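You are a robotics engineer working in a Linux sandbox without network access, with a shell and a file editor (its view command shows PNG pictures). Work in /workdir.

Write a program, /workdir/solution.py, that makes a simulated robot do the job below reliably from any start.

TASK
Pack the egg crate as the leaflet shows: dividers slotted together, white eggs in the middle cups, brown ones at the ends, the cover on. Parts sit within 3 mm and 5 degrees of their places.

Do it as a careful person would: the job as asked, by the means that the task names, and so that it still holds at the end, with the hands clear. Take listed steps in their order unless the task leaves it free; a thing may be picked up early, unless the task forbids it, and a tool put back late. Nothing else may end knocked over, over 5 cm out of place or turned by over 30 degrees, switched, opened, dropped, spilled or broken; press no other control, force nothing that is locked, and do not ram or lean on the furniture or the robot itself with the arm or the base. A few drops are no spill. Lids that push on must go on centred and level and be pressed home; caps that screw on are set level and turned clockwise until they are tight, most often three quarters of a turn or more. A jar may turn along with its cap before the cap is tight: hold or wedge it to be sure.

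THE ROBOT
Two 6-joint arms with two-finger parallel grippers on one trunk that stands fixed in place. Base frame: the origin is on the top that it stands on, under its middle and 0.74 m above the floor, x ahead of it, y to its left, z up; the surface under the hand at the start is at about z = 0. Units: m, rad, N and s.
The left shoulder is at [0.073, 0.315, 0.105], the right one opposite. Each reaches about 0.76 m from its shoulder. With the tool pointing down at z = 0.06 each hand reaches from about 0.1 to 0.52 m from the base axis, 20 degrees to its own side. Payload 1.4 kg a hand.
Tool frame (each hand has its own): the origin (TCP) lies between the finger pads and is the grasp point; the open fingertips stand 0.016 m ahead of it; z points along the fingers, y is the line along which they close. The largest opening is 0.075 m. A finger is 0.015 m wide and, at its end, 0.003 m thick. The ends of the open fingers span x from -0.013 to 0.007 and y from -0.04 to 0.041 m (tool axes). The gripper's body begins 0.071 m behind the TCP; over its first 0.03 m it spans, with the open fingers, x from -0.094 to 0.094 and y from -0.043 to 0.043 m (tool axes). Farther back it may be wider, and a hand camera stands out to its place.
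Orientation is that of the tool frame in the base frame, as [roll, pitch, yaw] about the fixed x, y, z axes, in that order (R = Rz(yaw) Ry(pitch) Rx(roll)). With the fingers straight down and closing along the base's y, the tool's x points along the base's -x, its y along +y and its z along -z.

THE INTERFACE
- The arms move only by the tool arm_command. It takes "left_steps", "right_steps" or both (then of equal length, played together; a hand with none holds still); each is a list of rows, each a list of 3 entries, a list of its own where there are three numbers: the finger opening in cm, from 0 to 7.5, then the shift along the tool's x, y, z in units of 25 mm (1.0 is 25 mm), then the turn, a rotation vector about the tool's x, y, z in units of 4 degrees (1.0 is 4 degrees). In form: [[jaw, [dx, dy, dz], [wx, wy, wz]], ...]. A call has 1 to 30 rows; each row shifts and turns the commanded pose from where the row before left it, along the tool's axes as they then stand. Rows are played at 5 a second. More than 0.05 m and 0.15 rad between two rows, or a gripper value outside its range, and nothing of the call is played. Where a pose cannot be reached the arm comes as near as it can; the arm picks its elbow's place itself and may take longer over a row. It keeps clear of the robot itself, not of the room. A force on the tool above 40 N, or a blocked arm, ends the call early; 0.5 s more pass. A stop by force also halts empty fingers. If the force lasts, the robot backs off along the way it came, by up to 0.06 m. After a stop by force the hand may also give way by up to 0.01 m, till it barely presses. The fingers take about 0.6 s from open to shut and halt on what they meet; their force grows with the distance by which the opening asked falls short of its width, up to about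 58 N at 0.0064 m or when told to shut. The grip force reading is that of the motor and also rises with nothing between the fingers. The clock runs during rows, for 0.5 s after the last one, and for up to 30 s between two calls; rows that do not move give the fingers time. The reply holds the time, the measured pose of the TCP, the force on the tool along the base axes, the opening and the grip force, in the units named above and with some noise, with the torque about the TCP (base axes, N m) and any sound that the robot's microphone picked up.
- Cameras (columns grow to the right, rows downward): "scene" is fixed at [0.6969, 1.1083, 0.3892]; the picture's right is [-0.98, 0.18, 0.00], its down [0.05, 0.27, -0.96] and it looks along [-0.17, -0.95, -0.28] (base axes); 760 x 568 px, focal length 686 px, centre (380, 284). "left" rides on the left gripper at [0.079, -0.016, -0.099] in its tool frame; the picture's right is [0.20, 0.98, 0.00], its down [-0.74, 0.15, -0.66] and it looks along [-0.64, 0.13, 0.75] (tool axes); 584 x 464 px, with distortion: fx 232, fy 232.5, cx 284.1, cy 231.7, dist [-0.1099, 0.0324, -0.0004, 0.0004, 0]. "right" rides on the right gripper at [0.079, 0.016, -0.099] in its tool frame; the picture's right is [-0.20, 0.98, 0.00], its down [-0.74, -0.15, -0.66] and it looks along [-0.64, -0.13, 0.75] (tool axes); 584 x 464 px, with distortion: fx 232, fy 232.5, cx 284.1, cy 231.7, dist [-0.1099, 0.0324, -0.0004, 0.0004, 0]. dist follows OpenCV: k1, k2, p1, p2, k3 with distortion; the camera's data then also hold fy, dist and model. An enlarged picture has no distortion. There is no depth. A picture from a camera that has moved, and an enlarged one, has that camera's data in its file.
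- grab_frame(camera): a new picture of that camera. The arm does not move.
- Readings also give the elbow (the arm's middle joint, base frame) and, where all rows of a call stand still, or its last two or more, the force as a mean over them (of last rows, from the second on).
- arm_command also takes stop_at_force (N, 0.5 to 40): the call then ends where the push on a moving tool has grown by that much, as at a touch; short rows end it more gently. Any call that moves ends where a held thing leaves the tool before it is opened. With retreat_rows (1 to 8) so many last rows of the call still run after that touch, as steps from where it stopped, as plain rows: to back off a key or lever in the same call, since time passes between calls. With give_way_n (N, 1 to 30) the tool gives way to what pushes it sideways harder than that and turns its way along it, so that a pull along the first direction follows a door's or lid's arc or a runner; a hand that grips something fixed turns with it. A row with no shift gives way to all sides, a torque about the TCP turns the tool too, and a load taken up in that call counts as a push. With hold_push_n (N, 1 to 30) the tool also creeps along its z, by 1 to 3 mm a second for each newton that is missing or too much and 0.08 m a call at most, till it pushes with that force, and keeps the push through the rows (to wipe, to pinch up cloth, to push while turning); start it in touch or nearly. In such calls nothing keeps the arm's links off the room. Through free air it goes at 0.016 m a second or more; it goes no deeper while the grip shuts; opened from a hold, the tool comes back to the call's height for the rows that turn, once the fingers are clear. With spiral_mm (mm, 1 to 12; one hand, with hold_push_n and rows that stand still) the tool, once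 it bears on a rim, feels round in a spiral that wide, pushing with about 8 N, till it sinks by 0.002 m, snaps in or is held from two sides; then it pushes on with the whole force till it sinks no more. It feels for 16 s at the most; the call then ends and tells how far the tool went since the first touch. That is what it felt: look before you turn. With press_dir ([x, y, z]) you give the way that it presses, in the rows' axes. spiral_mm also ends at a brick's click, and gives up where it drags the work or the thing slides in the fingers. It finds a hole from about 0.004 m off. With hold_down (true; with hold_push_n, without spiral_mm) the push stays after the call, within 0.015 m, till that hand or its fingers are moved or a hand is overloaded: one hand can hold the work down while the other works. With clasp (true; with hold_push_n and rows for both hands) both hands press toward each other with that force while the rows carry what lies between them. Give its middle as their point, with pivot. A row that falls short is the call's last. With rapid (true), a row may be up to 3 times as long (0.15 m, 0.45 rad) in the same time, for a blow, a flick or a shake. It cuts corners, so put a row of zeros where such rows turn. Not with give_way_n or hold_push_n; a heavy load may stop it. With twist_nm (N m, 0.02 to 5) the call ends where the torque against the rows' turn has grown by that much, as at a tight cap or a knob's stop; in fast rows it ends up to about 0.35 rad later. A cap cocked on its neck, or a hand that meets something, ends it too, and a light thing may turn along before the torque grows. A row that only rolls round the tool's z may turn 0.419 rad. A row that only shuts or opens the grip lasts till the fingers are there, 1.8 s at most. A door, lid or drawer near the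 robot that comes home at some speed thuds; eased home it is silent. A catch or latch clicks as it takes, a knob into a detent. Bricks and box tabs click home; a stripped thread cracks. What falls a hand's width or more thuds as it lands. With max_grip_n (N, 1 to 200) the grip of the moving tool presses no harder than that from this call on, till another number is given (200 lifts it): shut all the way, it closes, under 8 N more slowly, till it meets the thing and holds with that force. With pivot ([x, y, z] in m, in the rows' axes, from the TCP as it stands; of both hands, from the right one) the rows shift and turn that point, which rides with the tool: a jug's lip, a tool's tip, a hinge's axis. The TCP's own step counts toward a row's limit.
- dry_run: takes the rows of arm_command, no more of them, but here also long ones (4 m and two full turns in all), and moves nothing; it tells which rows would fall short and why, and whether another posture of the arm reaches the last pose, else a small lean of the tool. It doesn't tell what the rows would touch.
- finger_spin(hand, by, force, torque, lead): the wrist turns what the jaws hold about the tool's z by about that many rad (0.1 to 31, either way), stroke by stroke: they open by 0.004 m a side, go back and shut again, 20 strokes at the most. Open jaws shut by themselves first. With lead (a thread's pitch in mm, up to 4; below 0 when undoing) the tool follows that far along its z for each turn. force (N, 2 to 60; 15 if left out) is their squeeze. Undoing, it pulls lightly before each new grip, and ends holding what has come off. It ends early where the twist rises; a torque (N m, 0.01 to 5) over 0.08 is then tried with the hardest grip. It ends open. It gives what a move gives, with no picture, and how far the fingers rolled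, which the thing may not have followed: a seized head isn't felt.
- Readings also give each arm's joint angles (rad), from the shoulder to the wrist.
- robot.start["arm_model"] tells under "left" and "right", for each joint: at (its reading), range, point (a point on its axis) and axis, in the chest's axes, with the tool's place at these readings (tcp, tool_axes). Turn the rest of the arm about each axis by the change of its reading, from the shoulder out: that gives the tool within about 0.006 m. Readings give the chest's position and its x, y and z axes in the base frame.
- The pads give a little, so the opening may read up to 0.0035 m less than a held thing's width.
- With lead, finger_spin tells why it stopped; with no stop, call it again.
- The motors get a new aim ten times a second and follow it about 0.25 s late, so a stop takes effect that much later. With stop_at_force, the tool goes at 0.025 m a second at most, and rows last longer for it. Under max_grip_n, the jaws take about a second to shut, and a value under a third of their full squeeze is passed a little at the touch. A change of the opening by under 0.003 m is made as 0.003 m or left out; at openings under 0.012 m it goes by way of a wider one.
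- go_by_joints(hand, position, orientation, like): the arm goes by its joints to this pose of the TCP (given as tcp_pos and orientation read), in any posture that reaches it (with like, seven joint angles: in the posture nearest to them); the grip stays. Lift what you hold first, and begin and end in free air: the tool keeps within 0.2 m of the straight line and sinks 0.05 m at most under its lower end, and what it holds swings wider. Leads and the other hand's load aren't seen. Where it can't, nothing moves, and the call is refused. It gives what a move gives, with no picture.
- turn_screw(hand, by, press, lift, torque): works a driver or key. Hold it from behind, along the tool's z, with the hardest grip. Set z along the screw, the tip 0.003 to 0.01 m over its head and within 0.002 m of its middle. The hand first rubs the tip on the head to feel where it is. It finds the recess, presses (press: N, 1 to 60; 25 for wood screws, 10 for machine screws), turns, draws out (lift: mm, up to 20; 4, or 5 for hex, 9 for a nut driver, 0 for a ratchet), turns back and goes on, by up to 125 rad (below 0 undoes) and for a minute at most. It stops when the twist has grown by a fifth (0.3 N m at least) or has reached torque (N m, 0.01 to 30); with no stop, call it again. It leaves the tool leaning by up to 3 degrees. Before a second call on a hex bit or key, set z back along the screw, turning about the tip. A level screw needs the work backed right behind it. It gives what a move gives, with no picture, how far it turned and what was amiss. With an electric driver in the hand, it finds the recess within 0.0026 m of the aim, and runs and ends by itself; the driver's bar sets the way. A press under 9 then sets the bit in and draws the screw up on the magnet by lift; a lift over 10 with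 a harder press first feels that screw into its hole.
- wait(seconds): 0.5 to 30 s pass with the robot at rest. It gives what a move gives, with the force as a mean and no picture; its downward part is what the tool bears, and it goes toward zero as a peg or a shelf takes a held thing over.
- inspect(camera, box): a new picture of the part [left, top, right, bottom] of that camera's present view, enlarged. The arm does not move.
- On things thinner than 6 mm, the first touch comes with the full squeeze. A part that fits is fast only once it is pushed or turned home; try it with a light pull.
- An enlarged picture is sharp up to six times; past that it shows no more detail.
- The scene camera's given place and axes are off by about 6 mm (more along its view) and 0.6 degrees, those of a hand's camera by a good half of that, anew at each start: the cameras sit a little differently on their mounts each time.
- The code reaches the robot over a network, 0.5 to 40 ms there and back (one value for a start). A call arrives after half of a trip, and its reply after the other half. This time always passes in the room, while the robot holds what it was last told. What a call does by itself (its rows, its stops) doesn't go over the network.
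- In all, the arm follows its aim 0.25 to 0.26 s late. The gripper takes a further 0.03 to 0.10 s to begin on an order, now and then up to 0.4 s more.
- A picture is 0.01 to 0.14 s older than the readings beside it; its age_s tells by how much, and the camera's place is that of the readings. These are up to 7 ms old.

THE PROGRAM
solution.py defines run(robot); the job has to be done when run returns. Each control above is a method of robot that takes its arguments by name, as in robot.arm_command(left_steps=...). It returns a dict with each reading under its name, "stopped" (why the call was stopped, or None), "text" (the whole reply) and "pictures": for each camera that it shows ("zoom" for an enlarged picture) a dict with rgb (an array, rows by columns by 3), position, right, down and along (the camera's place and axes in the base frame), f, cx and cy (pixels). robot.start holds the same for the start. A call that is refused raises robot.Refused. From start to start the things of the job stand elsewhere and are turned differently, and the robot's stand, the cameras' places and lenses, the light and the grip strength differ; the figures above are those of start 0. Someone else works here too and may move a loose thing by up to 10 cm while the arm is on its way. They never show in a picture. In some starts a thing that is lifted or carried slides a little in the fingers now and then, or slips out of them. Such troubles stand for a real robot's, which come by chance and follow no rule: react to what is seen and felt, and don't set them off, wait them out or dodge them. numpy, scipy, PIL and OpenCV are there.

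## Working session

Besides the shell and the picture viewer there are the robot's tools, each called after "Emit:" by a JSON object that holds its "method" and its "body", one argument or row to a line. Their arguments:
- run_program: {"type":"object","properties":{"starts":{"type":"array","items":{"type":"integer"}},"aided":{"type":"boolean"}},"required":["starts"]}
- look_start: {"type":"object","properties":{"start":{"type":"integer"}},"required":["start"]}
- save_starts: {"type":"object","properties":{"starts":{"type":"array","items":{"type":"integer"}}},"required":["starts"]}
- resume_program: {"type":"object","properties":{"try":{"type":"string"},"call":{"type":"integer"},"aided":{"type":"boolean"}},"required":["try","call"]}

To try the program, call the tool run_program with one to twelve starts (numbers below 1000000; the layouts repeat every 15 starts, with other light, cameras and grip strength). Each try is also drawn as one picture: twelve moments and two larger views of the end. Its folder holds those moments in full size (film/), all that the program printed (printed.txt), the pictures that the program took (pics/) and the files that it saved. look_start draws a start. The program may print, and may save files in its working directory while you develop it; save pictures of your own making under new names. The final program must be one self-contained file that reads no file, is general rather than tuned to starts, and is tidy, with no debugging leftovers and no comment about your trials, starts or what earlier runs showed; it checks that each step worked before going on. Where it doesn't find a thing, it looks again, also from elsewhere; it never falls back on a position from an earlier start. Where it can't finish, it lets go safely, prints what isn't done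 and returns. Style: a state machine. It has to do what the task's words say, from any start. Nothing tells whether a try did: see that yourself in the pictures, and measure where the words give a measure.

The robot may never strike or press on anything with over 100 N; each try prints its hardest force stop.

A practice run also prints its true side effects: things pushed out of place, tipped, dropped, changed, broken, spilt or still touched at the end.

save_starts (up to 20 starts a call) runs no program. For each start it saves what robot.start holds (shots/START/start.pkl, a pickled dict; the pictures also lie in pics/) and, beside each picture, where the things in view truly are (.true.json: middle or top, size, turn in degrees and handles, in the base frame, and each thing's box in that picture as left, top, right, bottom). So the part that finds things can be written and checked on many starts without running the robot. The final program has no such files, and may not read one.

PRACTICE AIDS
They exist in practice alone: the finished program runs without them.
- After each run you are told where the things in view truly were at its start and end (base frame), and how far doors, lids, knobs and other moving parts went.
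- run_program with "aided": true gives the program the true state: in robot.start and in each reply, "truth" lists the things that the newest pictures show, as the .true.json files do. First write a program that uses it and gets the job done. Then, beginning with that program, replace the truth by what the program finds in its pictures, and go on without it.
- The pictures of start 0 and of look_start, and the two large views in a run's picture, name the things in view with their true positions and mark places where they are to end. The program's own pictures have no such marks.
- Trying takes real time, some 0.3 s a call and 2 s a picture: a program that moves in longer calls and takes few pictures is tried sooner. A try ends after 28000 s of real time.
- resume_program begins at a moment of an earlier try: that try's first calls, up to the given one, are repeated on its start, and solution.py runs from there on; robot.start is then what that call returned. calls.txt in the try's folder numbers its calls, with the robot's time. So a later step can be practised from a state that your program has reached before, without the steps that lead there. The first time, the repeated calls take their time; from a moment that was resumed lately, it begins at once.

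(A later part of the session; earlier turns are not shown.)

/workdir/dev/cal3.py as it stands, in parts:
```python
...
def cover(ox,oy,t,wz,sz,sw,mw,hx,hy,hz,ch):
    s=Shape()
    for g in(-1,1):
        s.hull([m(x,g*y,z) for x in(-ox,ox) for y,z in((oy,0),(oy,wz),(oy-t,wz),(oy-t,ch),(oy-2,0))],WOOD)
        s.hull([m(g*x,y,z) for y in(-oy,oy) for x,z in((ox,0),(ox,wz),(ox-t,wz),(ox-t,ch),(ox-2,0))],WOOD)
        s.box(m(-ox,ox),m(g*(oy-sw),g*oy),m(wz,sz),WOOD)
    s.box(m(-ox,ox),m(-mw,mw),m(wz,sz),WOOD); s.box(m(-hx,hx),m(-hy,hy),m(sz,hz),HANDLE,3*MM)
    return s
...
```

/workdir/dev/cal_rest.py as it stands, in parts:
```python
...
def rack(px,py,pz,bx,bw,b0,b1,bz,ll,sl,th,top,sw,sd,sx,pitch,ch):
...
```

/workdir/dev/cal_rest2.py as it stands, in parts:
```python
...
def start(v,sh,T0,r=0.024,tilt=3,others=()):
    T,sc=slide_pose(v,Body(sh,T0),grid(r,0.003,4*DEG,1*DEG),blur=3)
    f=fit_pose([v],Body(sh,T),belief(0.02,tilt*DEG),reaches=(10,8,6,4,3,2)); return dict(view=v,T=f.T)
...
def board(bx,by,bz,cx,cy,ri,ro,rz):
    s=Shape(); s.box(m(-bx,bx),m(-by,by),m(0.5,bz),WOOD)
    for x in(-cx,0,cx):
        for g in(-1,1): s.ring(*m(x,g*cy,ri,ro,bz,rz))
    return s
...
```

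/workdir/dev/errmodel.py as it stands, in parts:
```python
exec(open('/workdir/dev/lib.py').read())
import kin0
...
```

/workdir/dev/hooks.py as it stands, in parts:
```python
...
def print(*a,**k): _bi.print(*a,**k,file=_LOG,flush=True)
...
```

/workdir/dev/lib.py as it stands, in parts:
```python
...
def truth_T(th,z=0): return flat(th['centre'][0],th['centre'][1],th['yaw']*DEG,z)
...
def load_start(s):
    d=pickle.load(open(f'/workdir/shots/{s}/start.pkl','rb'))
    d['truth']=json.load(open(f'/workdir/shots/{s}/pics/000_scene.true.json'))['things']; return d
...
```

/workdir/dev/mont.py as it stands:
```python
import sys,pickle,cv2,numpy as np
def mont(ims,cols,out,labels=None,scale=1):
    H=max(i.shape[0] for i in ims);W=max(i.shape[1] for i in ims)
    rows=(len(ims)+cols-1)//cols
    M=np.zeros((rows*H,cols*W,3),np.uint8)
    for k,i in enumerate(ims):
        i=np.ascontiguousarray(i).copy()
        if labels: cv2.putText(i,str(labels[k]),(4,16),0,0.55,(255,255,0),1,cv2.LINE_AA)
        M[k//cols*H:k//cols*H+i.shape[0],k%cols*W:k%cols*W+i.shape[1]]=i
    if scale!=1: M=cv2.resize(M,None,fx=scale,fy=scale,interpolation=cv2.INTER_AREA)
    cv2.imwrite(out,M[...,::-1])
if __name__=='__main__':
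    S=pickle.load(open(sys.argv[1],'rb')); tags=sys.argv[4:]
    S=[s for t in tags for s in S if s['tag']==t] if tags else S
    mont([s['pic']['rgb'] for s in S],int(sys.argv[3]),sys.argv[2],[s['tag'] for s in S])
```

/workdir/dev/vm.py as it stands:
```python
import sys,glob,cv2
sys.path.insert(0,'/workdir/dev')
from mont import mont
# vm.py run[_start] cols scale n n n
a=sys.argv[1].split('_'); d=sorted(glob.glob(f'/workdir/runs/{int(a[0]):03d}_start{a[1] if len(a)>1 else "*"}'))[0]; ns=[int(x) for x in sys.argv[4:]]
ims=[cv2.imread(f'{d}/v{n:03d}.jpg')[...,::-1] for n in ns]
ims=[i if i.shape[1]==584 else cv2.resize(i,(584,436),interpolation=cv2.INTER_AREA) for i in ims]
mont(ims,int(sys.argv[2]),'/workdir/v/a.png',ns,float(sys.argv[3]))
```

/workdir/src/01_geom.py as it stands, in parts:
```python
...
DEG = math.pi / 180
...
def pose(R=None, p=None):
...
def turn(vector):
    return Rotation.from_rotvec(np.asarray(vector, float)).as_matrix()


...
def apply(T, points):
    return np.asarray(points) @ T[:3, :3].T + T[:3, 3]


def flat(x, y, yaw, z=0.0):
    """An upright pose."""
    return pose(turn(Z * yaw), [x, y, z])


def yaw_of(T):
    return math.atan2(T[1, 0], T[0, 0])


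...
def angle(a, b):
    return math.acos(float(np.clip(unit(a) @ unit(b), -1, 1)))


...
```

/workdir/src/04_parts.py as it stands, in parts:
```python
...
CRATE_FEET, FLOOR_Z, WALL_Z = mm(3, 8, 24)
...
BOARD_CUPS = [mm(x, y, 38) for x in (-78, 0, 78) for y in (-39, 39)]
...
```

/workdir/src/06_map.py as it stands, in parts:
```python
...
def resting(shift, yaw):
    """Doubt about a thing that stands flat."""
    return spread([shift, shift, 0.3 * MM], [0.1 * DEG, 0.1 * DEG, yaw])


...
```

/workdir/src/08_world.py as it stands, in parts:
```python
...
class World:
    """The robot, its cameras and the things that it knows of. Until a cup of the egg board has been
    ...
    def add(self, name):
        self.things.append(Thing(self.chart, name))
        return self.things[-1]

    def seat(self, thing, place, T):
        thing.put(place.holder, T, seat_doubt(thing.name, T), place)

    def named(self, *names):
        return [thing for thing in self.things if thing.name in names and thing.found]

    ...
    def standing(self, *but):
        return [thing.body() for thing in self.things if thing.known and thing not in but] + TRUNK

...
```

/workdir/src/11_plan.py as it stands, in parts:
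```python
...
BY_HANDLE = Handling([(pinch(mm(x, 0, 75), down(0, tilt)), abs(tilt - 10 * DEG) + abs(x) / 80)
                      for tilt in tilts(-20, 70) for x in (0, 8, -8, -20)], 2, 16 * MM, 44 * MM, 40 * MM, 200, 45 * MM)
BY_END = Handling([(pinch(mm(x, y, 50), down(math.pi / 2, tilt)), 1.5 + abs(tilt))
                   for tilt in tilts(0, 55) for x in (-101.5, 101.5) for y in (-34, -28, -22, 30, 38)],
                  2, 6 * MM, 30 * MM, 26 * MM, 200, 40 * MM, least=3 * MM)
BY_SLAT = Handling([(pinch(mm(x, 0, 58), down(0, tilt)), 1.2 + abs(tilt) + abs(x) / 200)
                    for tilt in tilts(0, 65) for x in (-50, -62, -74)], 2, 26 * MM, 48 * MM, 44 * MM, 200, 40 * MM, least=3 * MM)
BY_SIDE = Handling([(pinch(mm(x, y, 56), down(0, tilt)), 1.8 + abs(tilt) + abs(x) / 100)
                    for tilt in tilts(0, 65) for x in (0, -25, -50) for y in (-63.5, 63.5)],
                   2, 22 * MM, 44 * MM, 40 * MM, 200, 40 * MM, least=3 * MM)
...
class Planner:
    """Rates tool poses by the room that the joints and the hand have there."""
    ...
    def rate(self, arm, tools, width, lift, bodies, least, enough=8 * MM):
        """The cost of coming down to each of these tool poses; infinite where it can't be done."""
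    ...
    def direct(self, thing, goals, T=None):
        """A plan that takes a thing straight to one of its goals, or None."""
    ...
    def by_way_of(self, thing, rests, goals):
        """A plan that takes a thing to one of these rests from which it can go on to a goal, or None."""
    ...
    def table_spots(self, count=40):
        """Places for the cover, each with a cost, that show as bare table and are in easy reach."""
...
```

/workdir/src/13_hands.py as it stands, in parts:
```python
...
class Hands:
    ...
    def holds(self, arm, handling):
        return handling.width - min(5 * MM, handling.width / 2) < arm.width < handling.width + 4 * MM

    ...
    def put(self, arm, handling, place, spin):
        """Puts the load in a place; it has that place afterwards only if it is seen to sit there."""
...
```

Emit:
{"method": "run_program", "body": {
  "starts": [2],
  "aided": true
}}

```text
start 2: the program ran to its end; ended at 704 s after 410 calls; force stops 0; side effects: none; picture: runs/019_start2/film.png
truly, at the start (base frame, m): egg crate middle [0.405, 0.184, 0.014], turned -94.0 degrees; long divider middle [0.583, 0.364, 0.019], turned -135.0 degrees; short divider middle [0.52, 0.428, 0.019], turned -135.0 degrees; short divider middle [0.552, 0.396, 0.019], turned -135.0 degrees; brown hen egg middle [0.211, -0.056, 0.038], turned -135.0 degrees; white hen egg middle [0.267, -0.001, 0.038], turned -135.0 degrees; brown hen egg middle [0.156, -0.111, 0.038], turned -135.0 degrees; brown hen egg middle [0.211, 0.054, 0.038], turned -135.0 degrees; white hen egg middle [0.101, -0.056, 0.038], turned -135.0 degrees; brown hen egg middle [0.156, -0.001, 0.038], turned -135.0 degrees; crate cover middle [0.778, 0.288, 0.047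], turned -179.0 degrees; leaflet middle [0.57, -0.136, 0.133], turned -134.0 degrees
truly, at the end (base frame, m): egg crate middle [0.405, 0.184, 0.014], turned -94.0 degrees; long divider middle [0.405, 0.184, 0.024], turned 86.0 degrees; short divider middle [0.403, 0.154, 0.024], turned 176.0 degrees; short divider middle [0.407, 0.214, 0.024], turned 176.0 degrees; brown hen egg middle [0.37, 0.126, 0.041], turned -153.0 degrees; white hen egg middle [0.375, 0.186, 0.041], turned -124.0 degrees; brown hen egg middle [0.439, 0.241, 0.041], turned -108.0 degrees; brown hen egg middle [0.379, 0.246, 0.041], turned -125.0 degrees; white hen egg middle [0.435, 0.182, 0.041], turned -108.0 degrees; brown hen egg middle [0.431, 0.122, 0.041], turned -169.0 degrees; crate cover middle [0.736, 0.284, 0.047], turned -173.0 degrees
setbacks 26 reseats 0 open ['cover'] calls 410 cpu 276
```

```bash
cd /workdir; grep -v "^      steer\|^     [a-z]" runs/019_start2/log.txt | cut -c1-170 | awk 'NR<40 || /^==|PLAN|TRUE|Setback|JUMP|!!/' | head -120
```

```text
== search call None cpu 0
   see v7 scene board: s0.55 n162 (-0.0 -0.1 0.1 | -0.01 -0.01 -0.00)
   missing [] leaf 2/0.3 cove 3/0.0 crat 1/0.1 long 2/0.1 b0 w1 b1 b1 w1 b1
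== choose call 7 cpu 11
   PLAN left long at [583.37 365.91   5.89] BY_EDGE cost 2.14 tilt 30 -> long [404.97 185.23  11.14]
== take call 7 cpu 11
   see v8 left left: s0.75 n128 (-1.9 -3.6 3.6 | 0.01 -0.04 0.15)
   see v8 left rack: s0.85 n152 (-2.5 -1.3 -1.3 | 1.78 2.64 -0.60)
   see v8 left long: s0.77 n316 (-0.2 -0.4 0.1 | 0.18 0.47 0.16)
   see v9 left rack: s0.80 n105 (0.5 -0.2 -0.3 | 0.36 0.07 -0.10)
   see v9 left long: s0.67 n233 (0.8 1.1 -1.0 | 0.23 -0.56 -0.13)
    long TRUE d[ 0.03 -0.65 -0.57] tilt 0 (est 0.5)
== put call 15 cpu 13
   see v10 left crate: s0.96 n509 (-7.4 1.7 -1.6 | 1.32 5.33 -0.68)
   JUMP crate
   see v10 left long: s0.59 n88 (-0.5 -0.9 2.2 | -0.52 -0.24 -0.33)
   see v10 left long wide: s0.60 n88 (-0.3 -2.4 2.1 | -1.22 -0.04 -0.45)
   see v11 left crate: s0.91 n505 (0.3 0.5 0.3 | 0.13 0.24 -0.02)
   see v11 left long: s0.50 n72 (-0.2 -0.2 0.2 | -0.15 -0.06 -0.13)
   see v11 left long wide: s0.51 n77 (0.2 0.1 -2.7 | 3.68 -0.93 0.42)
   see v12 left crate: s0.95 n558 (0.1 0.6 0.4 | 0.03 0.11 0.08)
   see v12 left long: s0.55 n194 (0.4 -0.4 0.3 | -0.14 -0.19 -0.13)
   see v12 left long wide: s0.53 n191 (1.1 2.8 -2.3 | 6.16 -0.89 0.79)
    long TRUE d[ 3.27 -1.65  0.15] tilt 0 (est 0.1)
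== choose call 35 cpu 17
   PLAN left short at [551.42 395.99   5.84] BY_EDGE cost 1.85 tilt 25 -> short [410.38 211.6   11.09]
== take call 35 cpu 17
   see v13 left left: s0.89 n150 (-0.4 -0.6 0.5 | -0.07 0.02 0.15)
   see v13 left rack: s0.86 n209 (-3.6 4.8 0.5 | 2.07 1.94 0.12)
   see v13 left short: s0.64 n161 (0.8 1.2 -1.8 | 1.18 0.81 0.47)
   see v14 left rack: s0.82 n154 (0.4 -1.9 -0.4 | 0.38 0.43 -0.09)
   see v14 left short: s0.66 n168 (-0.3 -0.5 0.1 | 0.29 0.35 -0.08)
Setback: the grip on the short one failed.
== recover call 46 cpu 18
== choose call 47 cpu 18
   PLAN left short at [551.79 397.09   5.79] BY_EDGE cost 2.20 tilt 40 -> short [410.23 210.77  11.09]
== take call 47 cpu 18
   see v15 left left: s0.81 n138 (0.0 0.0 0.0 | 0.01 -0.09 0.16)
   see v15 left rack: s0.84 n184 (0.4 -0.9 -1.0 | 0.12 0.12 -0.07)
Setback: the grip on the short one failed.
== recover call 57 cpu 19
== choose call 58 cpu 19
   PLAN left short at [553.13 398.03   5.53] BY_EDGE cost 2.36 tilt 25 -> short [410.15 209.29  11.08]
== take call 58 cpu 19
Setback: the grip on the short one failed.
== recover call 68 cpu 21
== choose call 69 cpu 21
   PLAN left short at [553.33 399.34   5.18] BY_EDGE cost 2.72 tilt 40 -> short [410.14 208.83  11.07]
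== take call 69 cpu 21
Setback: the grip on the short one failed.
== recover call 78 cpu 22
== choose call 79 cpu 22
   PLAN left short at [553.77 398.9    5.45] BY_EDGE cost 2.73 tilt 20 -> short [410.26 208.4   11.07]
== take call 79 cpu 23
Setback: the grip on the short one failed.
== recover call 87 cpu 24
== choose call 88 cpu 24
   PLAN left short at [553.75 399.91   5.05] BY_EDGE cost 3.14 tilt 40 -> short [410.27 208.09  11.06]
== take call 88 cpu 24
Setback: the grip on the short one failed.
== recover call 96 cpu 25
== choose call 97 cpu 25
   PLAN left short at [554.04 399.05   5.4 ] BY_EDGE cost 3.16 tilt 20 -> short [410.26 207.91  11.06]
== take call 97 cpu 25
Setback: the grip on the short one failed.
== recover call 106 cpu 27
== choose call 107 cpu 27
   PLAN left short at [553.83 399.87   5.43] BY_EDGE cost 3.56 tilt 40 -> short [410.29 207.81  11.05]
== take call 107 cpu 27
Setback: the grip on the short one failed.
== recover call 115 cpu 28
== choose call 116 cpu 28
   PLAN left short at [553.99 399.5    5.51] BY_EDGE cost 3.60 tilt 20 -> short [410.37 207.68  11.05]
== take call 116 cpu 28
Setback: the grip on the short one failed.
== recover call 124 cpu 30
== choose call 125 cpu 30
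   PLAN left short at [554.   400.19   5.12] BY_EDGE cost 3.96 tilt 45 -> short [410.36 207.67  11.05]
== take call 125 cpu 30
    short TRUE d[2.73 4.81 1.49] tilt 1 (est 1.3)
== put call 133 cpu 31
    short TRUE d[ 4.02 -1.64 -0.03] tilt 0 (est 0.2)
== choose call 153 cpu 34
   PLAN left short at [522.34 428.65   5.8 ] BY_EDGE cost 2.81 tilt 20 -> short [406.65 152.6   10.98]
== take call 153 cpu 34
Setback: the grip on the short one failed.
== recover call 165 cpu 35
== choose call 166 cpu 35
   PLAN left short at [522.06 428.24   5.77] BY_EDGE cost 3.05 tilt 45 -> short [406.75 152.64  10.99]
== take call 166 cpu 35
Setback: the grip on the short one failed.
== recover call 174 cpu 36
== choose call 175 cpu 36
   PLAN left short at [522.35 428.25   5.69] BY_EDGE cost 3.24 tilt 20 -> short [406.95 152.49  11.  ]
== take call 175 cpu 36
    short TRUE d[ 3.55  0.99 -0.72] tilt 0 (est 0.3)
== put call 182 cpu 38
    short TRUE d[ 4.45 -0.09 -0.03] tilt 0 (est 0.3)
== choose call 199 cpu 41
   PLAN left white at [269.19  -2.7   37.96] BY_SHELL cost 0.90 tilt 10 -> white [380.   185.85  41.04]
== take call 199 cpu 41
    white TRUE d[ 5.62 -0.86 -0.14] tilt 1 (est 0.4)
== put call 211 cpu 43
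    white TRUE d[ 4.39 -2.4   0.06] tilt 1 (est 0.2)
== choose call 224 cpu 45
   PLAN left white at [107.56 -58.35  38.11] BY_SHELL cost 1.03 tilt 30 -> white [439.06 179.52  40.72]
== take call 224 cpu 45
    white TRUE d[ 8.55 -0.98 -1.29] tilt 1 (est 0.7)
== put call 232 cpu 47
    white TRUE d[ 4.2  -3.29 -0.35] tilt 2 (est 0.3)
== choose call 246 cpu 50
   PLAN left brown at [218.41  52.78  38.26] BY_SHELL cost 0.79 tilt 10 -> brown [383.41 242.67  40.77]
== take call 246 cpu 50
    brown TRUE d[ 6.65  0.33 -1.43] tilt 1 (est 0.8)
== put call 254 cpu 51
    brown TRUE d[ 4.31 -4.17 -0.15] tilt 1 (est 0.1)
== choose call 268 cpu 54
   PLAN right brown at [163.92  -1.89  38.33] BY_SHELL cost 0.82 tilt 40 -> brown [434.87 118.28  40.55]
== take call 268 cpu 54
    brown TRUE d[ 7.57 -2.73 -0.43] tilt 1 (est 0.4)
```

View /workdir/runs/019_start2/film.png

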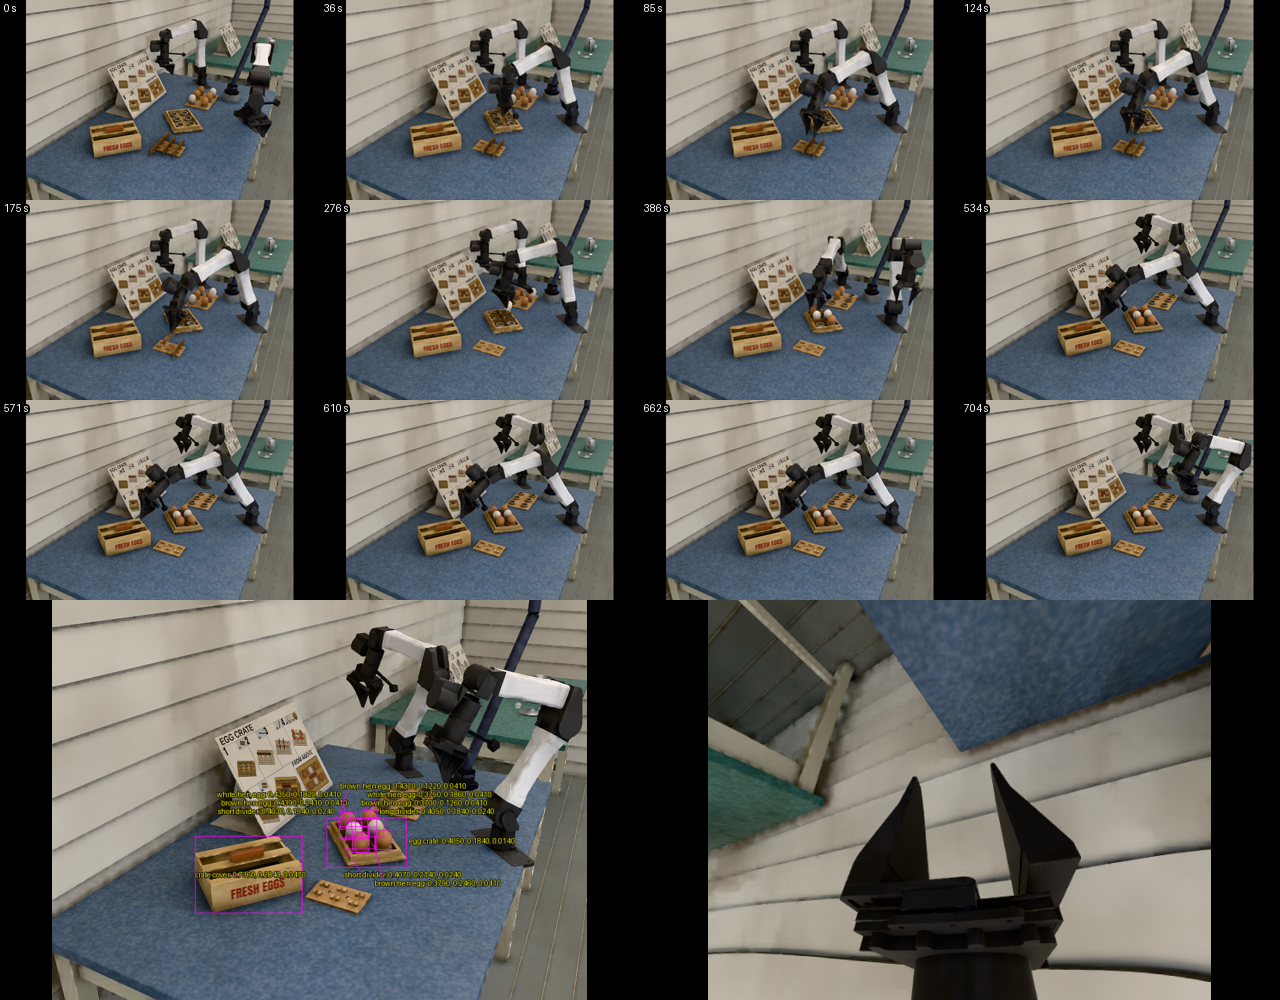

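```bash
cd /workdir; sed -n '40,48p;120,133p' runs/019_start2/calls.txt | cut -c1-260; grep -v "^      steer\|^     [a-z]" runs/019_start2/log.txt | cut -c1-170 | awk '/== inspect/{f=1} f' | head -90
```

```text
40 64.6 s grab_frame
41 65.9 s arm_command
42 66.8 s arm_command
43 67.7 s arm_command
44 68.6 s arm_command
45 69.5 s arm_command
46 70.5 s arm_command
47 72.6 s arm_command
48 74.4 s arm_command
120 158.4 s grab_frame
121 159.7 s arm_command
122 160.6 s arm_command
123 161.5 s arm_command
124 162.4 s arm_command
125 164.5 s arm_command
126 166.8 s arm_command
127 166.8 s grab_frame
128 168.6 s arm_command
129 170.3 s arm_command
130 170.3 s grab_frame
131 171.6 s arm_command
132 172.5 s arm_command
133 174.6 s arm_command
== inspect call 341 cpu 69
   see v75 left crate: s0.90 n341 (-3.0 0.8 -0.4 | -0.08 0.65 0.03)
   see v75 left long: s0.58 n47 (0.5 0.6 0.1 | -0.17 -0.56 0.05)
   see v75 left short: s0.85 n45 (-1.0 -0.4 0.3 | -0.94 0.08 0.10)
   see v75 left short: s0.51 n21 (0.1 -0.1 0.0 | -0.32 0.05 0.07)
   see v75 left short wide: s0.49 n52 (-5.2 -5.9 13.7 | 4.45 -3.55 11.04)
   see v75 left brown: s0.78 n43 (0.1 -0.0 0.2 | -0.66 -1.22 -0.01)
   see v75 left white: s1.00 n49 (-0.0 0.1 0.1 | -1.40 0.26 -0.01)
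   see v75 left brown: s0.97 n39 (0.2 0.1 0.1 | -0.06 0.31 0.01)
   see v75 left brown: s0.93 n26 (-0.6 -0.1 -0.1 | 0.40 -0.76 -0.02)
   see v75 left white: s1.00 n47 (-0.0 0.1 0.1 | -0.45 -0.38 0.00)
   see v75 left brown: s0.75 n36 (-0.1 0.3 0.1 | 0.08 0.13 0.01)
   see v76 left crate: s0.93 n351 (8.0 15.3 4.3 | 2.68 -1.09 -0.36)
   JUMP crate
   see v76 left long: s0.57 n40 (-0.1 -0.1 -0.3 | -0.01 0.01 -0.01)
   see v76 left short: s0.47 n18 (-0.3 0.0 -0.4 | 0.16 -0.13 0.04)
   see v76 left short wide: s0.30 n35 (0.3 5.4 11.3 | -5.99 2.69 9.97)
   see v76 left short: s0.64 n42 (-0.1 0.2 -0.2 | 0.60 -0.12 -0.01)
   see v76 left brown: s0.48 n12 (0.2 -0.1 -0.5 | -0.29 -0.64 -0.01)
   see v76 left brown wide: s0.48 n12 (0.6 0.2 -1.0 | -0.10 -1.10 -0.01)
   see v76 left white: s1.00 n48 (-0.2 -0.0 -0.1 | 0.17 -0.11 -0.00)
   see v76 left brown: s0.84 n27 (0.1 0.1 -0.1 | 1.18 -0.40 0.01)
   see v76 left brown: s0.84 n43 (-0.4 0.3 -0.1 | -1.69 -0.93 -0.02)
   see v76 left white: s0.89 n41 (0.2 -0.3 -0.3 | 0.89 0.35 -0.02)
   see v76 left brown: s0.52 n13 (0.2 -0.1 -0.1 | -0.02 -0.13 -0.01)
   see v76 left brown wide: s0.48 n12 (1.3 1.1 -0.1 | 0.98 1.95 -4.17)
   INSP long (0.1 0.3 0.1 | -0.01 -0.17 179.88) TRUE d[10.19  4.99 -0.41] tilt 0 (est 0.2)
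   INSP short (-0.2 -0.1 0.1 | 0.05 -0.02 179.55) TRUE d[10.07  4.89 -0.36] tilt 0 (est 0.3)
   INSP short (-0.2 0.2 -0.0 | 0.02 -0.24 -179.87) TRUE d[ 9.32  5.41 -0.52] tilt 0 (est 0.3)
   INSP brown (0.3 0.2 0.2 | 0.10 -0.55 150.00) TRUE d[11.06  4.94 -0.05] tilt 1 (est 0.1)
   INSP white (0.0 0.2 0.1 | -0.46 -0.04 149.99) TRUE d[10.25  5.44 -0.25] tilt 1 (est 0.4)
   INSP brown (-0.2 0.0 0.0 | -0.03 0.05 105.00) TRUE d[ 9.12  5.05 -0.65] tilt 1 (est 0.3)
   INSP brown (-0.1 -0.7 -0.4 | 0.46 -0.61 120.02) TRUE d[ 9.59  5.81 -0.8 ] tilt 4 (est 0.4)
   INSP white (0.1 0.2 -0.1 | 0.23 0.24 165.00) TRUE d[10.07  4.52 -0.71] tilt 2 (est 0.5)
   INSP brown (-0.1 0.1 -0.0 | 0.07 0.04 165.00) TRUE d[10.77  5.57 -0.59] tilt 1 (est 0.3)
== choose call 345 cpu 75
== drag call 348 cpu 83
   see v77 left cover: s0.73 n316 (0.9 -1.7 -4.4 | 0.63 0.90 0.26)
   see v78 left cover: s0.83 n170 (-0.3 -0.9 0.4 | -0.19 0.06 -0.19)
   see v79 left cover: s0.81 n314 (11.1 13.4 -0.3 | 0.24 -0.02 6.52)
== choose call 363 cpu 85
== drag call 366 cpu 97
Setback: the cover is out of reach.
== recover call 366 cpu 98
== choose call 367 cpu 98
== drag call 370 cpu 109
Setback: the cover is out of reach.
== recover call 370 cpu 110
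== choose call 370 cpu 110
== drag call 373 cpu 121
Setback: the cover is out of reach.
== recover call 373 cpu 122
== choose call 373 cpu 122
== drag call 376 cpu 133
Setback: the cover is out of reach.
== recover call 376 cpu 134
== choose call 376 cpu 134
== drag call 379 cpu 146
Setback: the cover is out of reach.
== recover call 379 cpu 147
== choose call 379 cpu 147
== drag call 382 cpu 159
Setback: the cover is out of reach.
== recover call 382 cpu 160
== choose call 382 cpu 160
== drag call 385 cpu 172
Setback: the cover is out of reach.
== recover call 385 cpu 173
== choose call 385 cpu 173
== drag call 388 cpu 185
Setback: the cover is out of reach.
== recover call 388 cpu 186
== choose call 388 cpu 186
== drag call 391 cpu 198
Setback: the cover is out of reach.
== recover call 391 cpu 199
== choose call 391 cpu 199
== drag call 394 cpu 211
Setback: the cover is out of reach.
== recover call 394 cpu 212
== choose call 394 cpu 212
== drag call 397 cpu 224
Setback: the cover is out of reach.
== recover call 397 cpu 225
== choose call 397 cpu 225
== drag call 400 cpu 237
Setback: the cover is out of reach.
== recover call 400 cpu 238
== choose call 400 cpu 238
== drag call 403 cpu 249
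```

```bash
cd /workdir; cat dev/errmodel.py | head -30; cat > dev/fake.py <<'E'
exec(open('/workdir/dev/lib.py').read())
class Fake:
    class Refused(Exception): pass
    def __init__(s,n): s.start=load_start(n)
    def grab_frame(s,camera): return s.start
def fake_world(n,packed=False):
    r=Fake(n); w=World(r); T=r.start['truth']
    def get(k): return [t for t in T if k in t['name']]
    for th,k,z in((w.crate,'egg crate',CRATE_FEET),(w.cover,'crate cover',0),(w.leaflet,'leaflet',0)):
        if get(k): th.put(Table,truth_T(get(k)[0],z),resting(1e-3,.01))
    if get('leaflet'): pass
    L,S=get('long div'),get('short div')
    if L and len(S)==2:
        mid=min(S,key=lambda s:np.linalg.norm(np.subtract(s['centre'],L[0]['centre'])))
        d=np.subtract(L[0]['centre'],mid['centre']); w.rack.put(Table,flat(*mid['centre'][:2],math.atan2(d[1],d[0])-math.pi/2),resting(1e-3,.01))
    E=get('hen'); on=[e for e in E if abs(e['centre'][2]-.038)<.002]
    best=None
    for c in BOARD_CUPS:
        B=flat(*on[0]['centre'][:2],on[0]['yaw']*DEG)@pose(p=-c*(1,1,0))
        k=sum(min(np.linalg.norm(apply(B,c2)-e['centre']) for c2 in BOARD_CUPS)<.004 for e in on)
        if best is None or k>best[0]: best=(k,B)
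    w.board.put(Table,best[1],resting(1e-3,.01))
    w.things=[t for t in w.things if t.name!='egg']
    if packed:
        for t,g in zip(w.named('long','short'),w.goals): w.seat(t,g,g.offset)
    if packed==2:
        for g in w.goals[3:9]: w.seat(w.add(g.kind),g,g.offset)
    else:
        for e in E:
            t=w.add(e['name'].split()[0])
            if e in on:
                c=min(w.cups,key=lambda c:np.linalg.norm(c.T[:3,3]-e['centre'])); w.seat(t,c,c.offset)
            else: t.put(Table,pose(turn(Z*e['yaw']*DEG)@turn(Y*e['tilt']*DEG),e['centre']),resting(1e-3,.01))
    return w
def hname(h): return [k for k,v in globals().items() if v is h and k.startswith('BY')][0]
def show(p):
    if not p: return 'None'
    T=p.thing.T@p.hold
    return f"{p.arm.name} {hname(p.handling)} c{p.cost:.2f} tilt {angle(T[:3,2],-Z)/DEG:.0f} hold {p.hold[:3,3]*1e3} -> {p.place.kind} {p.place.T[:2,3]*1e3} {yaw_of(p.place.T)/DEG:.0f}"
E
cat > dev/t9.py <<'E'
exec(open('/workdir/dev/fake.py').read())
np.set_printoptions(precision=0)
for n in map(int,sys.argv[1:]):
    w=fake_world(n,2); P=Planner(w); goals=[(w.goals[-1],0)]; t=time.time()
    d=P.direct(w.cover,goals)
    sp=P.table_spots()
    picks={hname(h):int(np.isfinite(P.rate(w.arms[0],w.cover.T@h.turns@h.holds[:,None],h.opening,h.lift,w.standing(),h.least)).sum()) for h in (BY_HANDLE,BY_SLAT,BY_END,BY_SIDE)}
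    print(n,'direct',show(d),'| spots',len(sp),picks,'|',show(P.by_way_of(w.cover,sp,goals)),f'{time.time()-t:.0f}s',flush=True)
E
python3 dev/t9.py 0 1 2 3 4 5 6 7 & python3 dev/t9.py 8 9 10 11 12 13 14; wait
```

```text
exec(open('/workdir/dev/lib.py').read())
import kin0
from scipy.optimize import least_squares
S=load_shots(5); st=pickle.load(open('shots/8/start.pkl','rb')); am=st['arm_model']['left']; ch=np.array(st['chest position'])
W={'crate':(CRATE,flat(0.277,0.104,13*DEG)),'rack':(RACK,flat(0.26,0.32,-90*DEG)),'cover':(COVER,flat(0.465,0.387,133*DEG))}
obs=[]
for t,s in S.items():
    if s['cam']!='left' or t.endswith('z'): continue
    k=t[:-1]; sh,T0=W[k]; v=View(s['pic'])
    T,sc=slide_pose(v,Body(sh,T0),grid(0.024,0.003,4*DEG,1*DEG),blur=3)
    oth=[]
    f=fit_pose([v],Body(sh,T),belief(0.02,3*DEG),reaches=(10,8,6,4,3,2,1.5))
    Tt=kin0.reading(s['read'],'left'); q=np.array(s['read']['left_joint angles'])
    print(t,f'{f.support:.2f}',fmt(gap(T0,f.T)),'| tool err in tool frame',fmt(gap(np.eye(4),inv(Tt)@T0@inv(f.T)@Tt)))
    if k!='rack': obs.append((k,q,Tt,inv(v.T)@f.T,inv(Tt)@v.T))
def res(x,use):
    r=[]
    for k,q,Tt,cb,tc in obs:
        dq=np.insert(x[:6],2,0)*use[0]
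        F=kin0.fk_poe(am,ch,q+dq)@inv(kin0.fk_poe(am,ch,q))@Tt
        B=F@nudged(np.eye(4),x[6:12]*use[1])@tc@cb
        o=x[12:15] if k=='crate' else x[15:18]
        g=gap(nudged(W[k][1],np.r_[o[:2],0,0,0,o[2]]),B); r.append(np.r_[g[:3]*1e3,g[3:]/DEG*3])
    return np.r_[np.ravel(r),x[:6]/0.05,x[6:9]/0.005,x[9:12]/0.05,x[12:]/np.tile([.0004,.0004,.006],2)]
for use in((1,1),(0,1)):
    o=least_squares(res,np.zeros(18),args=(use,)); print('dq deg',o.x[:6]/DEG,'tool',fmt(o.x[6:12])); print(o.fun[:len(obs)*6].reshape(-1,6).round(1))
0 direct None | spots 27 {'BY_HANDLE': 0, 'BY_SLAT': 0, 'BY_END': 0, 'BY_SIDE': 0} | None 1s
1 direct None | spots 40 {'BY_HANDLE': 0, 'BY_SLAT': 0, 'BY_END': 0, 'BY_SIDE': 0} | None 1s
8 direct left BY_HANDLE c1.24 tilt 35 hold [ 9. -0. 92.] -> cover [277. 104.] 13 | spots 17 {'BY_HANDLE': 57, 'BY_SLAT': 42, 'BY_END': 36, 'BY_SIDE': 71} | left BY_HANDLE c0.92 tilt 35 hold [ 9. -0. 92.] -> spot [460. 390.] 15 3s
9 direct None | spots 7 {'BY_HANDLE': 0, 'BY_SLAT': 0, 'BY_END': 2, 'BY_SIDE': 0} | left BY_END c5.09 tilt 50 hold [-102.   34.   65.] -> spot [-200.   30.] 90 1s
10 direct None | spots 39 {'BY_HANDLE': 0, 'BY_SLAT': 0, 'BY_END': 0, 'BY_SIDE': 0} | None 1s
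11 direct left BY_HANDLE c1.86 tilt 35 hold [-29.   0.  92.] -> cover [334. 289.] -134 | spots 40 {'BY_HANDLE': 29, 'BY_SLAT': 26, 'BY_END': 10, 'BY_SIDE': 40} | left BY_HANDLE c1.11 tilt 45 hold [-11.   0.  91.] -> spot [250. 480.] 45 4s
12 direct None | spots 40 {'BY_HANDLE': 0, 'BY_SLAT': 0, 'BY_END': 0, 'BY_SIDE': 0} | None 1s
13 direct None | spots 17 {'BY_HANDLE': 0, 'BY_SLAT': 0, 'BY_END': 2, 'BY_SIDE': 0} | left BY_END c4.01 tilt 50 hold [102. -34.  65.] -> spot [340. 480.] 60 1s
2 direct None | spots 40 {'BY_HANDLE': 6, 'BY_SLAT': 11, 'BY_END': 0, 'BY_SIDE': 11} | None 12s
14 direct None | spots 25 {'BY_HANDLE': 10, 'BY_SLAT': 13, 'BY_END': 0, 'BY_SIDE': 15} | None 8s
3 direct None | spots 40 {'BY_HANDLE': 1, 'BY_SLAT': 7, 'BY_END': 0, 'BY_SIDE': 4} | None 13s
4 direct None | spots 31 {'BY_HANDLE': 7, 'BY_SLAT': 10, 'BY_END': 0, 'BY_SIDE': 13} | None 13s
5 direct None | spots 39 {'BY_HANDLE': 0, 'BY_SLAT': 0, 'BY_END': 1, 'BY_SIDE': 9} | left BY_SIDE c3.86 tilt 60 hold [-14.  64.  69.] -> spot [340. 510.] 45 1s
6 direct None | spots 40 {'BY_HANDLE': 0, 'BY_SLAT': 0, 'BY_END': 2, 'BY_SIDE': 0} | None 6s
7 direct None | spots 4 {'BY_HANDLE': 0, 'BY_SLAT': 0, 'BY_END': 0, 'BY_SIDE': 0} | None 1s
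```

```bash
cd /workdir; awk '/PLAN right brown/{f=1} /== inspect/{f=0} f' runs/019_start2/log.txt | cut -c1-150 | head -95; sed -n 2p runs/019_start2/calls.txt; ls runs/019_start2/pics | head -5
```

```text
   PLAN right brown at [163.92  -1.89  38.33] BY_SHELL cost 0.82 tilt 40 -> brown [434.87 118.28  40.55]
== take call 268 cpu 54
   see v60 right right: s0.86 n103 (0.3 2.5 -2.0 | -0.32 0.04 0.01)
   see v60 right board: s0.71 n97 (-11.7 1.5 1.0 | 0.71 2.60 -0.89)
   see v60 right brown: s0.96 n47 (0.3 1.5 -2.2 | 0.67 -0.67 -0.35)
   see v61 right board: s0.77 n89 (-0.4 -0.1 1.1 | -0.23 0.26 -0.01)
   see v61 right brown: s0.59 n26 (0.5 1.0 -1.9 | -0.60 -0.23 0.03)
    brown TRUE d[ 7.57 -2.73 -0.43] tilt 1 (est 0.4)
== put call 279 cpu 56
   see v62 right crate: s0.95 n372 (2.7 -3.4 -1.6 | -0.46 -0.04 0.09)
   see v62 right brown: s0.68 n38 (2.8 2.2 -1.1 | 0.24 -1.18 -0.10)
   see v63 right crate: s0.91 n318 (-0.1 0.9 -0.4 | 0.05 0.08 0.01)
   see v63 right brown: s0.23 n11 (-0.0 -0.1 -0.0 | -0.31 -0.04 -0.03)
   see v63 right brown wide: s0.36 n16 (5.5 4.2 -4.2 | -0.97 -6.90 1.47)
      steer z 48.9 miss (0.5 1.3 -5.0 | 0.10 0.00 0.04) drop 6.5 Fz -0.3
      steer z 43.0 miss (-0.6 -0.8 -1.5 | -0.01 0.07 0.02) drop 6.5 Fz 0.2
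      steer z 40.5 miss (-0.5 -0.8 -0.0 | -0.05 0.08 -0.00) drop 6.5 Fz 3.3
   see v64 right crate: s0.93 n277 (-0.3 -0.6 -0.1 | -0.08 0.06 0.05)
   see v64 right brown: s0.77 n37 (-0.1 0.2 0.0 | -0.43 -0.14 0.00)
    brown TRUE d[ 3.64 -3.91 -0.47] tilt 1 (est 0.3)
== choose call 293 cpu 59
   PLAN right brown at [218.63 -56.76  38.32] BY_SHELL cost 0.82 tilt 40 -> brown [374.86 122.05  40.78]
== take call 293 cpu 59
   see v65 right right: s0.92 n131 (-0.1 -0.2 -0.2 | -0.48 0.37 0.15)
   see v65 right board: s0.89 n177 (-4.5 -2.2 0.8 | -0.20 0.56 0.40)
   see v65 right brown: s0.72 n36 (-0.1 0.5 -1.7 | 0.36 -1.04 -0.04)
   see v66 right board: s0.85 n110 (0.8 1.0 0.0 | -0.21 -0.11 -0.19)
   see v66 right brown: s0.29 n8 (0.0 0.4 -0.7 | -0.04 0.28 0.04)
   see v66 right brown wide: s0.46 n13 (0.5 1.7 -2.2 | 2.48 3.63 0.04)
    brown TRUE d[ 7.13 -1.82  0.54] tilt 1 (est 0.6)
== put call 302 cpu 61
   see v67 right crate: s0.94 n367 (3.3 -0.9 0.0 | -0.10 -0.35 -0.21)
   see v67 right brown: s0.43 n25 (0.5 1.1 -1.6 | 1.74 0.92 0.29)
   see v67 right brown wide: s0.45 n26 (0.3 0.5 -1.9 | 6.09 -1.59 -1.52)
   see v68 right crate: s0.88 n338 (-1.9 2.3 -0.3 | 0.02 -0.00 0.24)
   see v68 right brown: s0.47 n27 (1.2 0.3 -0.5 | 1.50 0.02 -1.04)
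   see v68 right brown wide: s0.56 n32 (2.4 1.6 -2.2 | 4.43 -8.31 -0.21)
      steer z 49.2 miss (-0.9 1.6 -5.0 | -0.20 0.11 0.38) drop 6.5 Fz 0.2
      steer z 44.0 miss (-1.4 0.7 -1.9 | -0.25 0.13 0.40) drop 6.5 Fz -0.5
      steer z 41.9 miss (-1.0 -0.6 -0.7 | -0.35 0.09 0.17) drop 6.5 Fz 1.1
   see v69 right crate: s0.91 n326 (-0.3 -0.3 0.2 | 0.03 0.02 0.12)
   see v69 right brown: s0.53 n25 (-0.2 0.0 -0.9 | 1.12 0.63 -0.01)
   see v69 right brown wide: s0.62 n30 (-0.3 0.4 -0.8 | 5.70 -1.67 -0.45)
    brown TRUE d[ 5.09 -3.82 -0.52] tilt 4 (est 0.5)
== choose call 315 cpu 64
   PLAN left brown at [ 163.46 -112.07   38.24] BY_SHELL cost 1.02 tilt 30 -> brown [443.29 237.82  40.41]
== take call 315 cpu 64
   see v70 left left: s0.95 n121 (0.0 -0.0 -0.2 | 0.06 0.03 0.01)
   see v70 left board: s0.92 n134 (1.9 0.9 3.9 | 0.06 0.28 0.05)
   see v70 left brown: s0.89 n48 (-0.2 0.4 -0.9 | -1.52 -0.80 0.06)
   see v71 left board: s0.92 n165 (1.5 -0.3 0.4 | -0.00 0.29 -0.02)
   see v71 left brown: s0.93 n43 (0.5 -0.1 -1.5 | 0.49 -0.02 0.06)
    brown TRUE d[ 7.05 -0.5  -0.77] tilt 2 (est 0.5)
== put call 328 cpu 66
   see v72 left crate: s0.91 n255 (-5.2 -3.0 -1.9 | -0.32 2.11 -0.15)
   see v72 left brown: s0.78 n45 (0.6 -0.8 0.1 | -0.37 0.28 0.02)
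   see v73 left crate: s0.88 n235 (0.1 -0.5 -0.1 | -0.05 0.28 -0.10)
   see v73 left brown: s0.85 n50 (0.4 0.1 -0.4 | -0.90 -0.79 0.46)
      steer z 47.8 miss (0.1 -0.7 -4.5 | 0.19 0.05 -0.18) drop 6.5 Fz 0.3
      steer z 41.5 miss (-0.1 0.2 -0.7 | 0.12 -0.00 -0.14) drop 6.5 Fz -0.5
      steer z 40.0 miss (-0.0 0.4 0.2 | 0.22 0.16 -0.17) drop 6.5 Fz 3.4
   see v74 left crate: s0.86 n210 (-0.5 -0.3 0.3 | 0.18 0.21 -0.10)
   see v74 left brown: s0.73 n37 (-0.1 0.3 0.2 | 0.54 -0.15 0.01)
    brown TRUE d[ 4.31 -3.57 -0.69] tilt 1 (est 0.3)
== choose call 341 cpu 69
2 0.9 s inspect
000_left.json
000_left.png
000_right.json
000_right.png
000_scene.json
```

```bash
cd /workdir; python3 dev/vm.py 19 3 0.8 63 66 68 69 75 76
```

```text
(no output)
```

View /workdir/v/a.png

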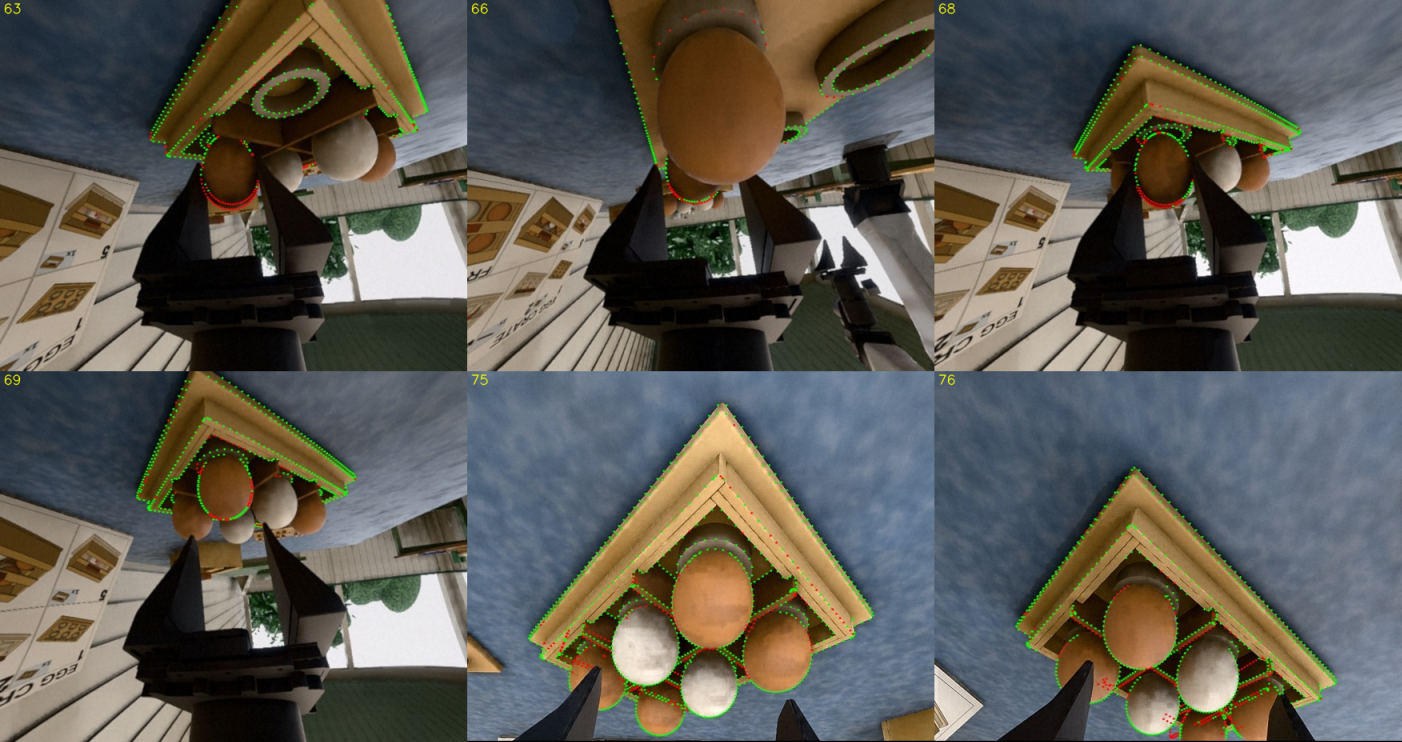

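```bash
cd /workdir; python3 - <<'E'
import cv2,numpy as np
ims=[]
for n in (62,63,67,68,72,73):
    im=cv2.imread(f'runs/019_start2/v{n:03d}.jpg')[150:280,220:360]
    ims.append(cv2.resize(im,None,fx=3,fy=3,interpolation=cv2.INTER_CUBIC))
cv2.imwrite('v/a.png',np.vstack([np.hstack(ims[:3]),np.hstack(ims[3:])]))
E
```

```text
(no output)
```

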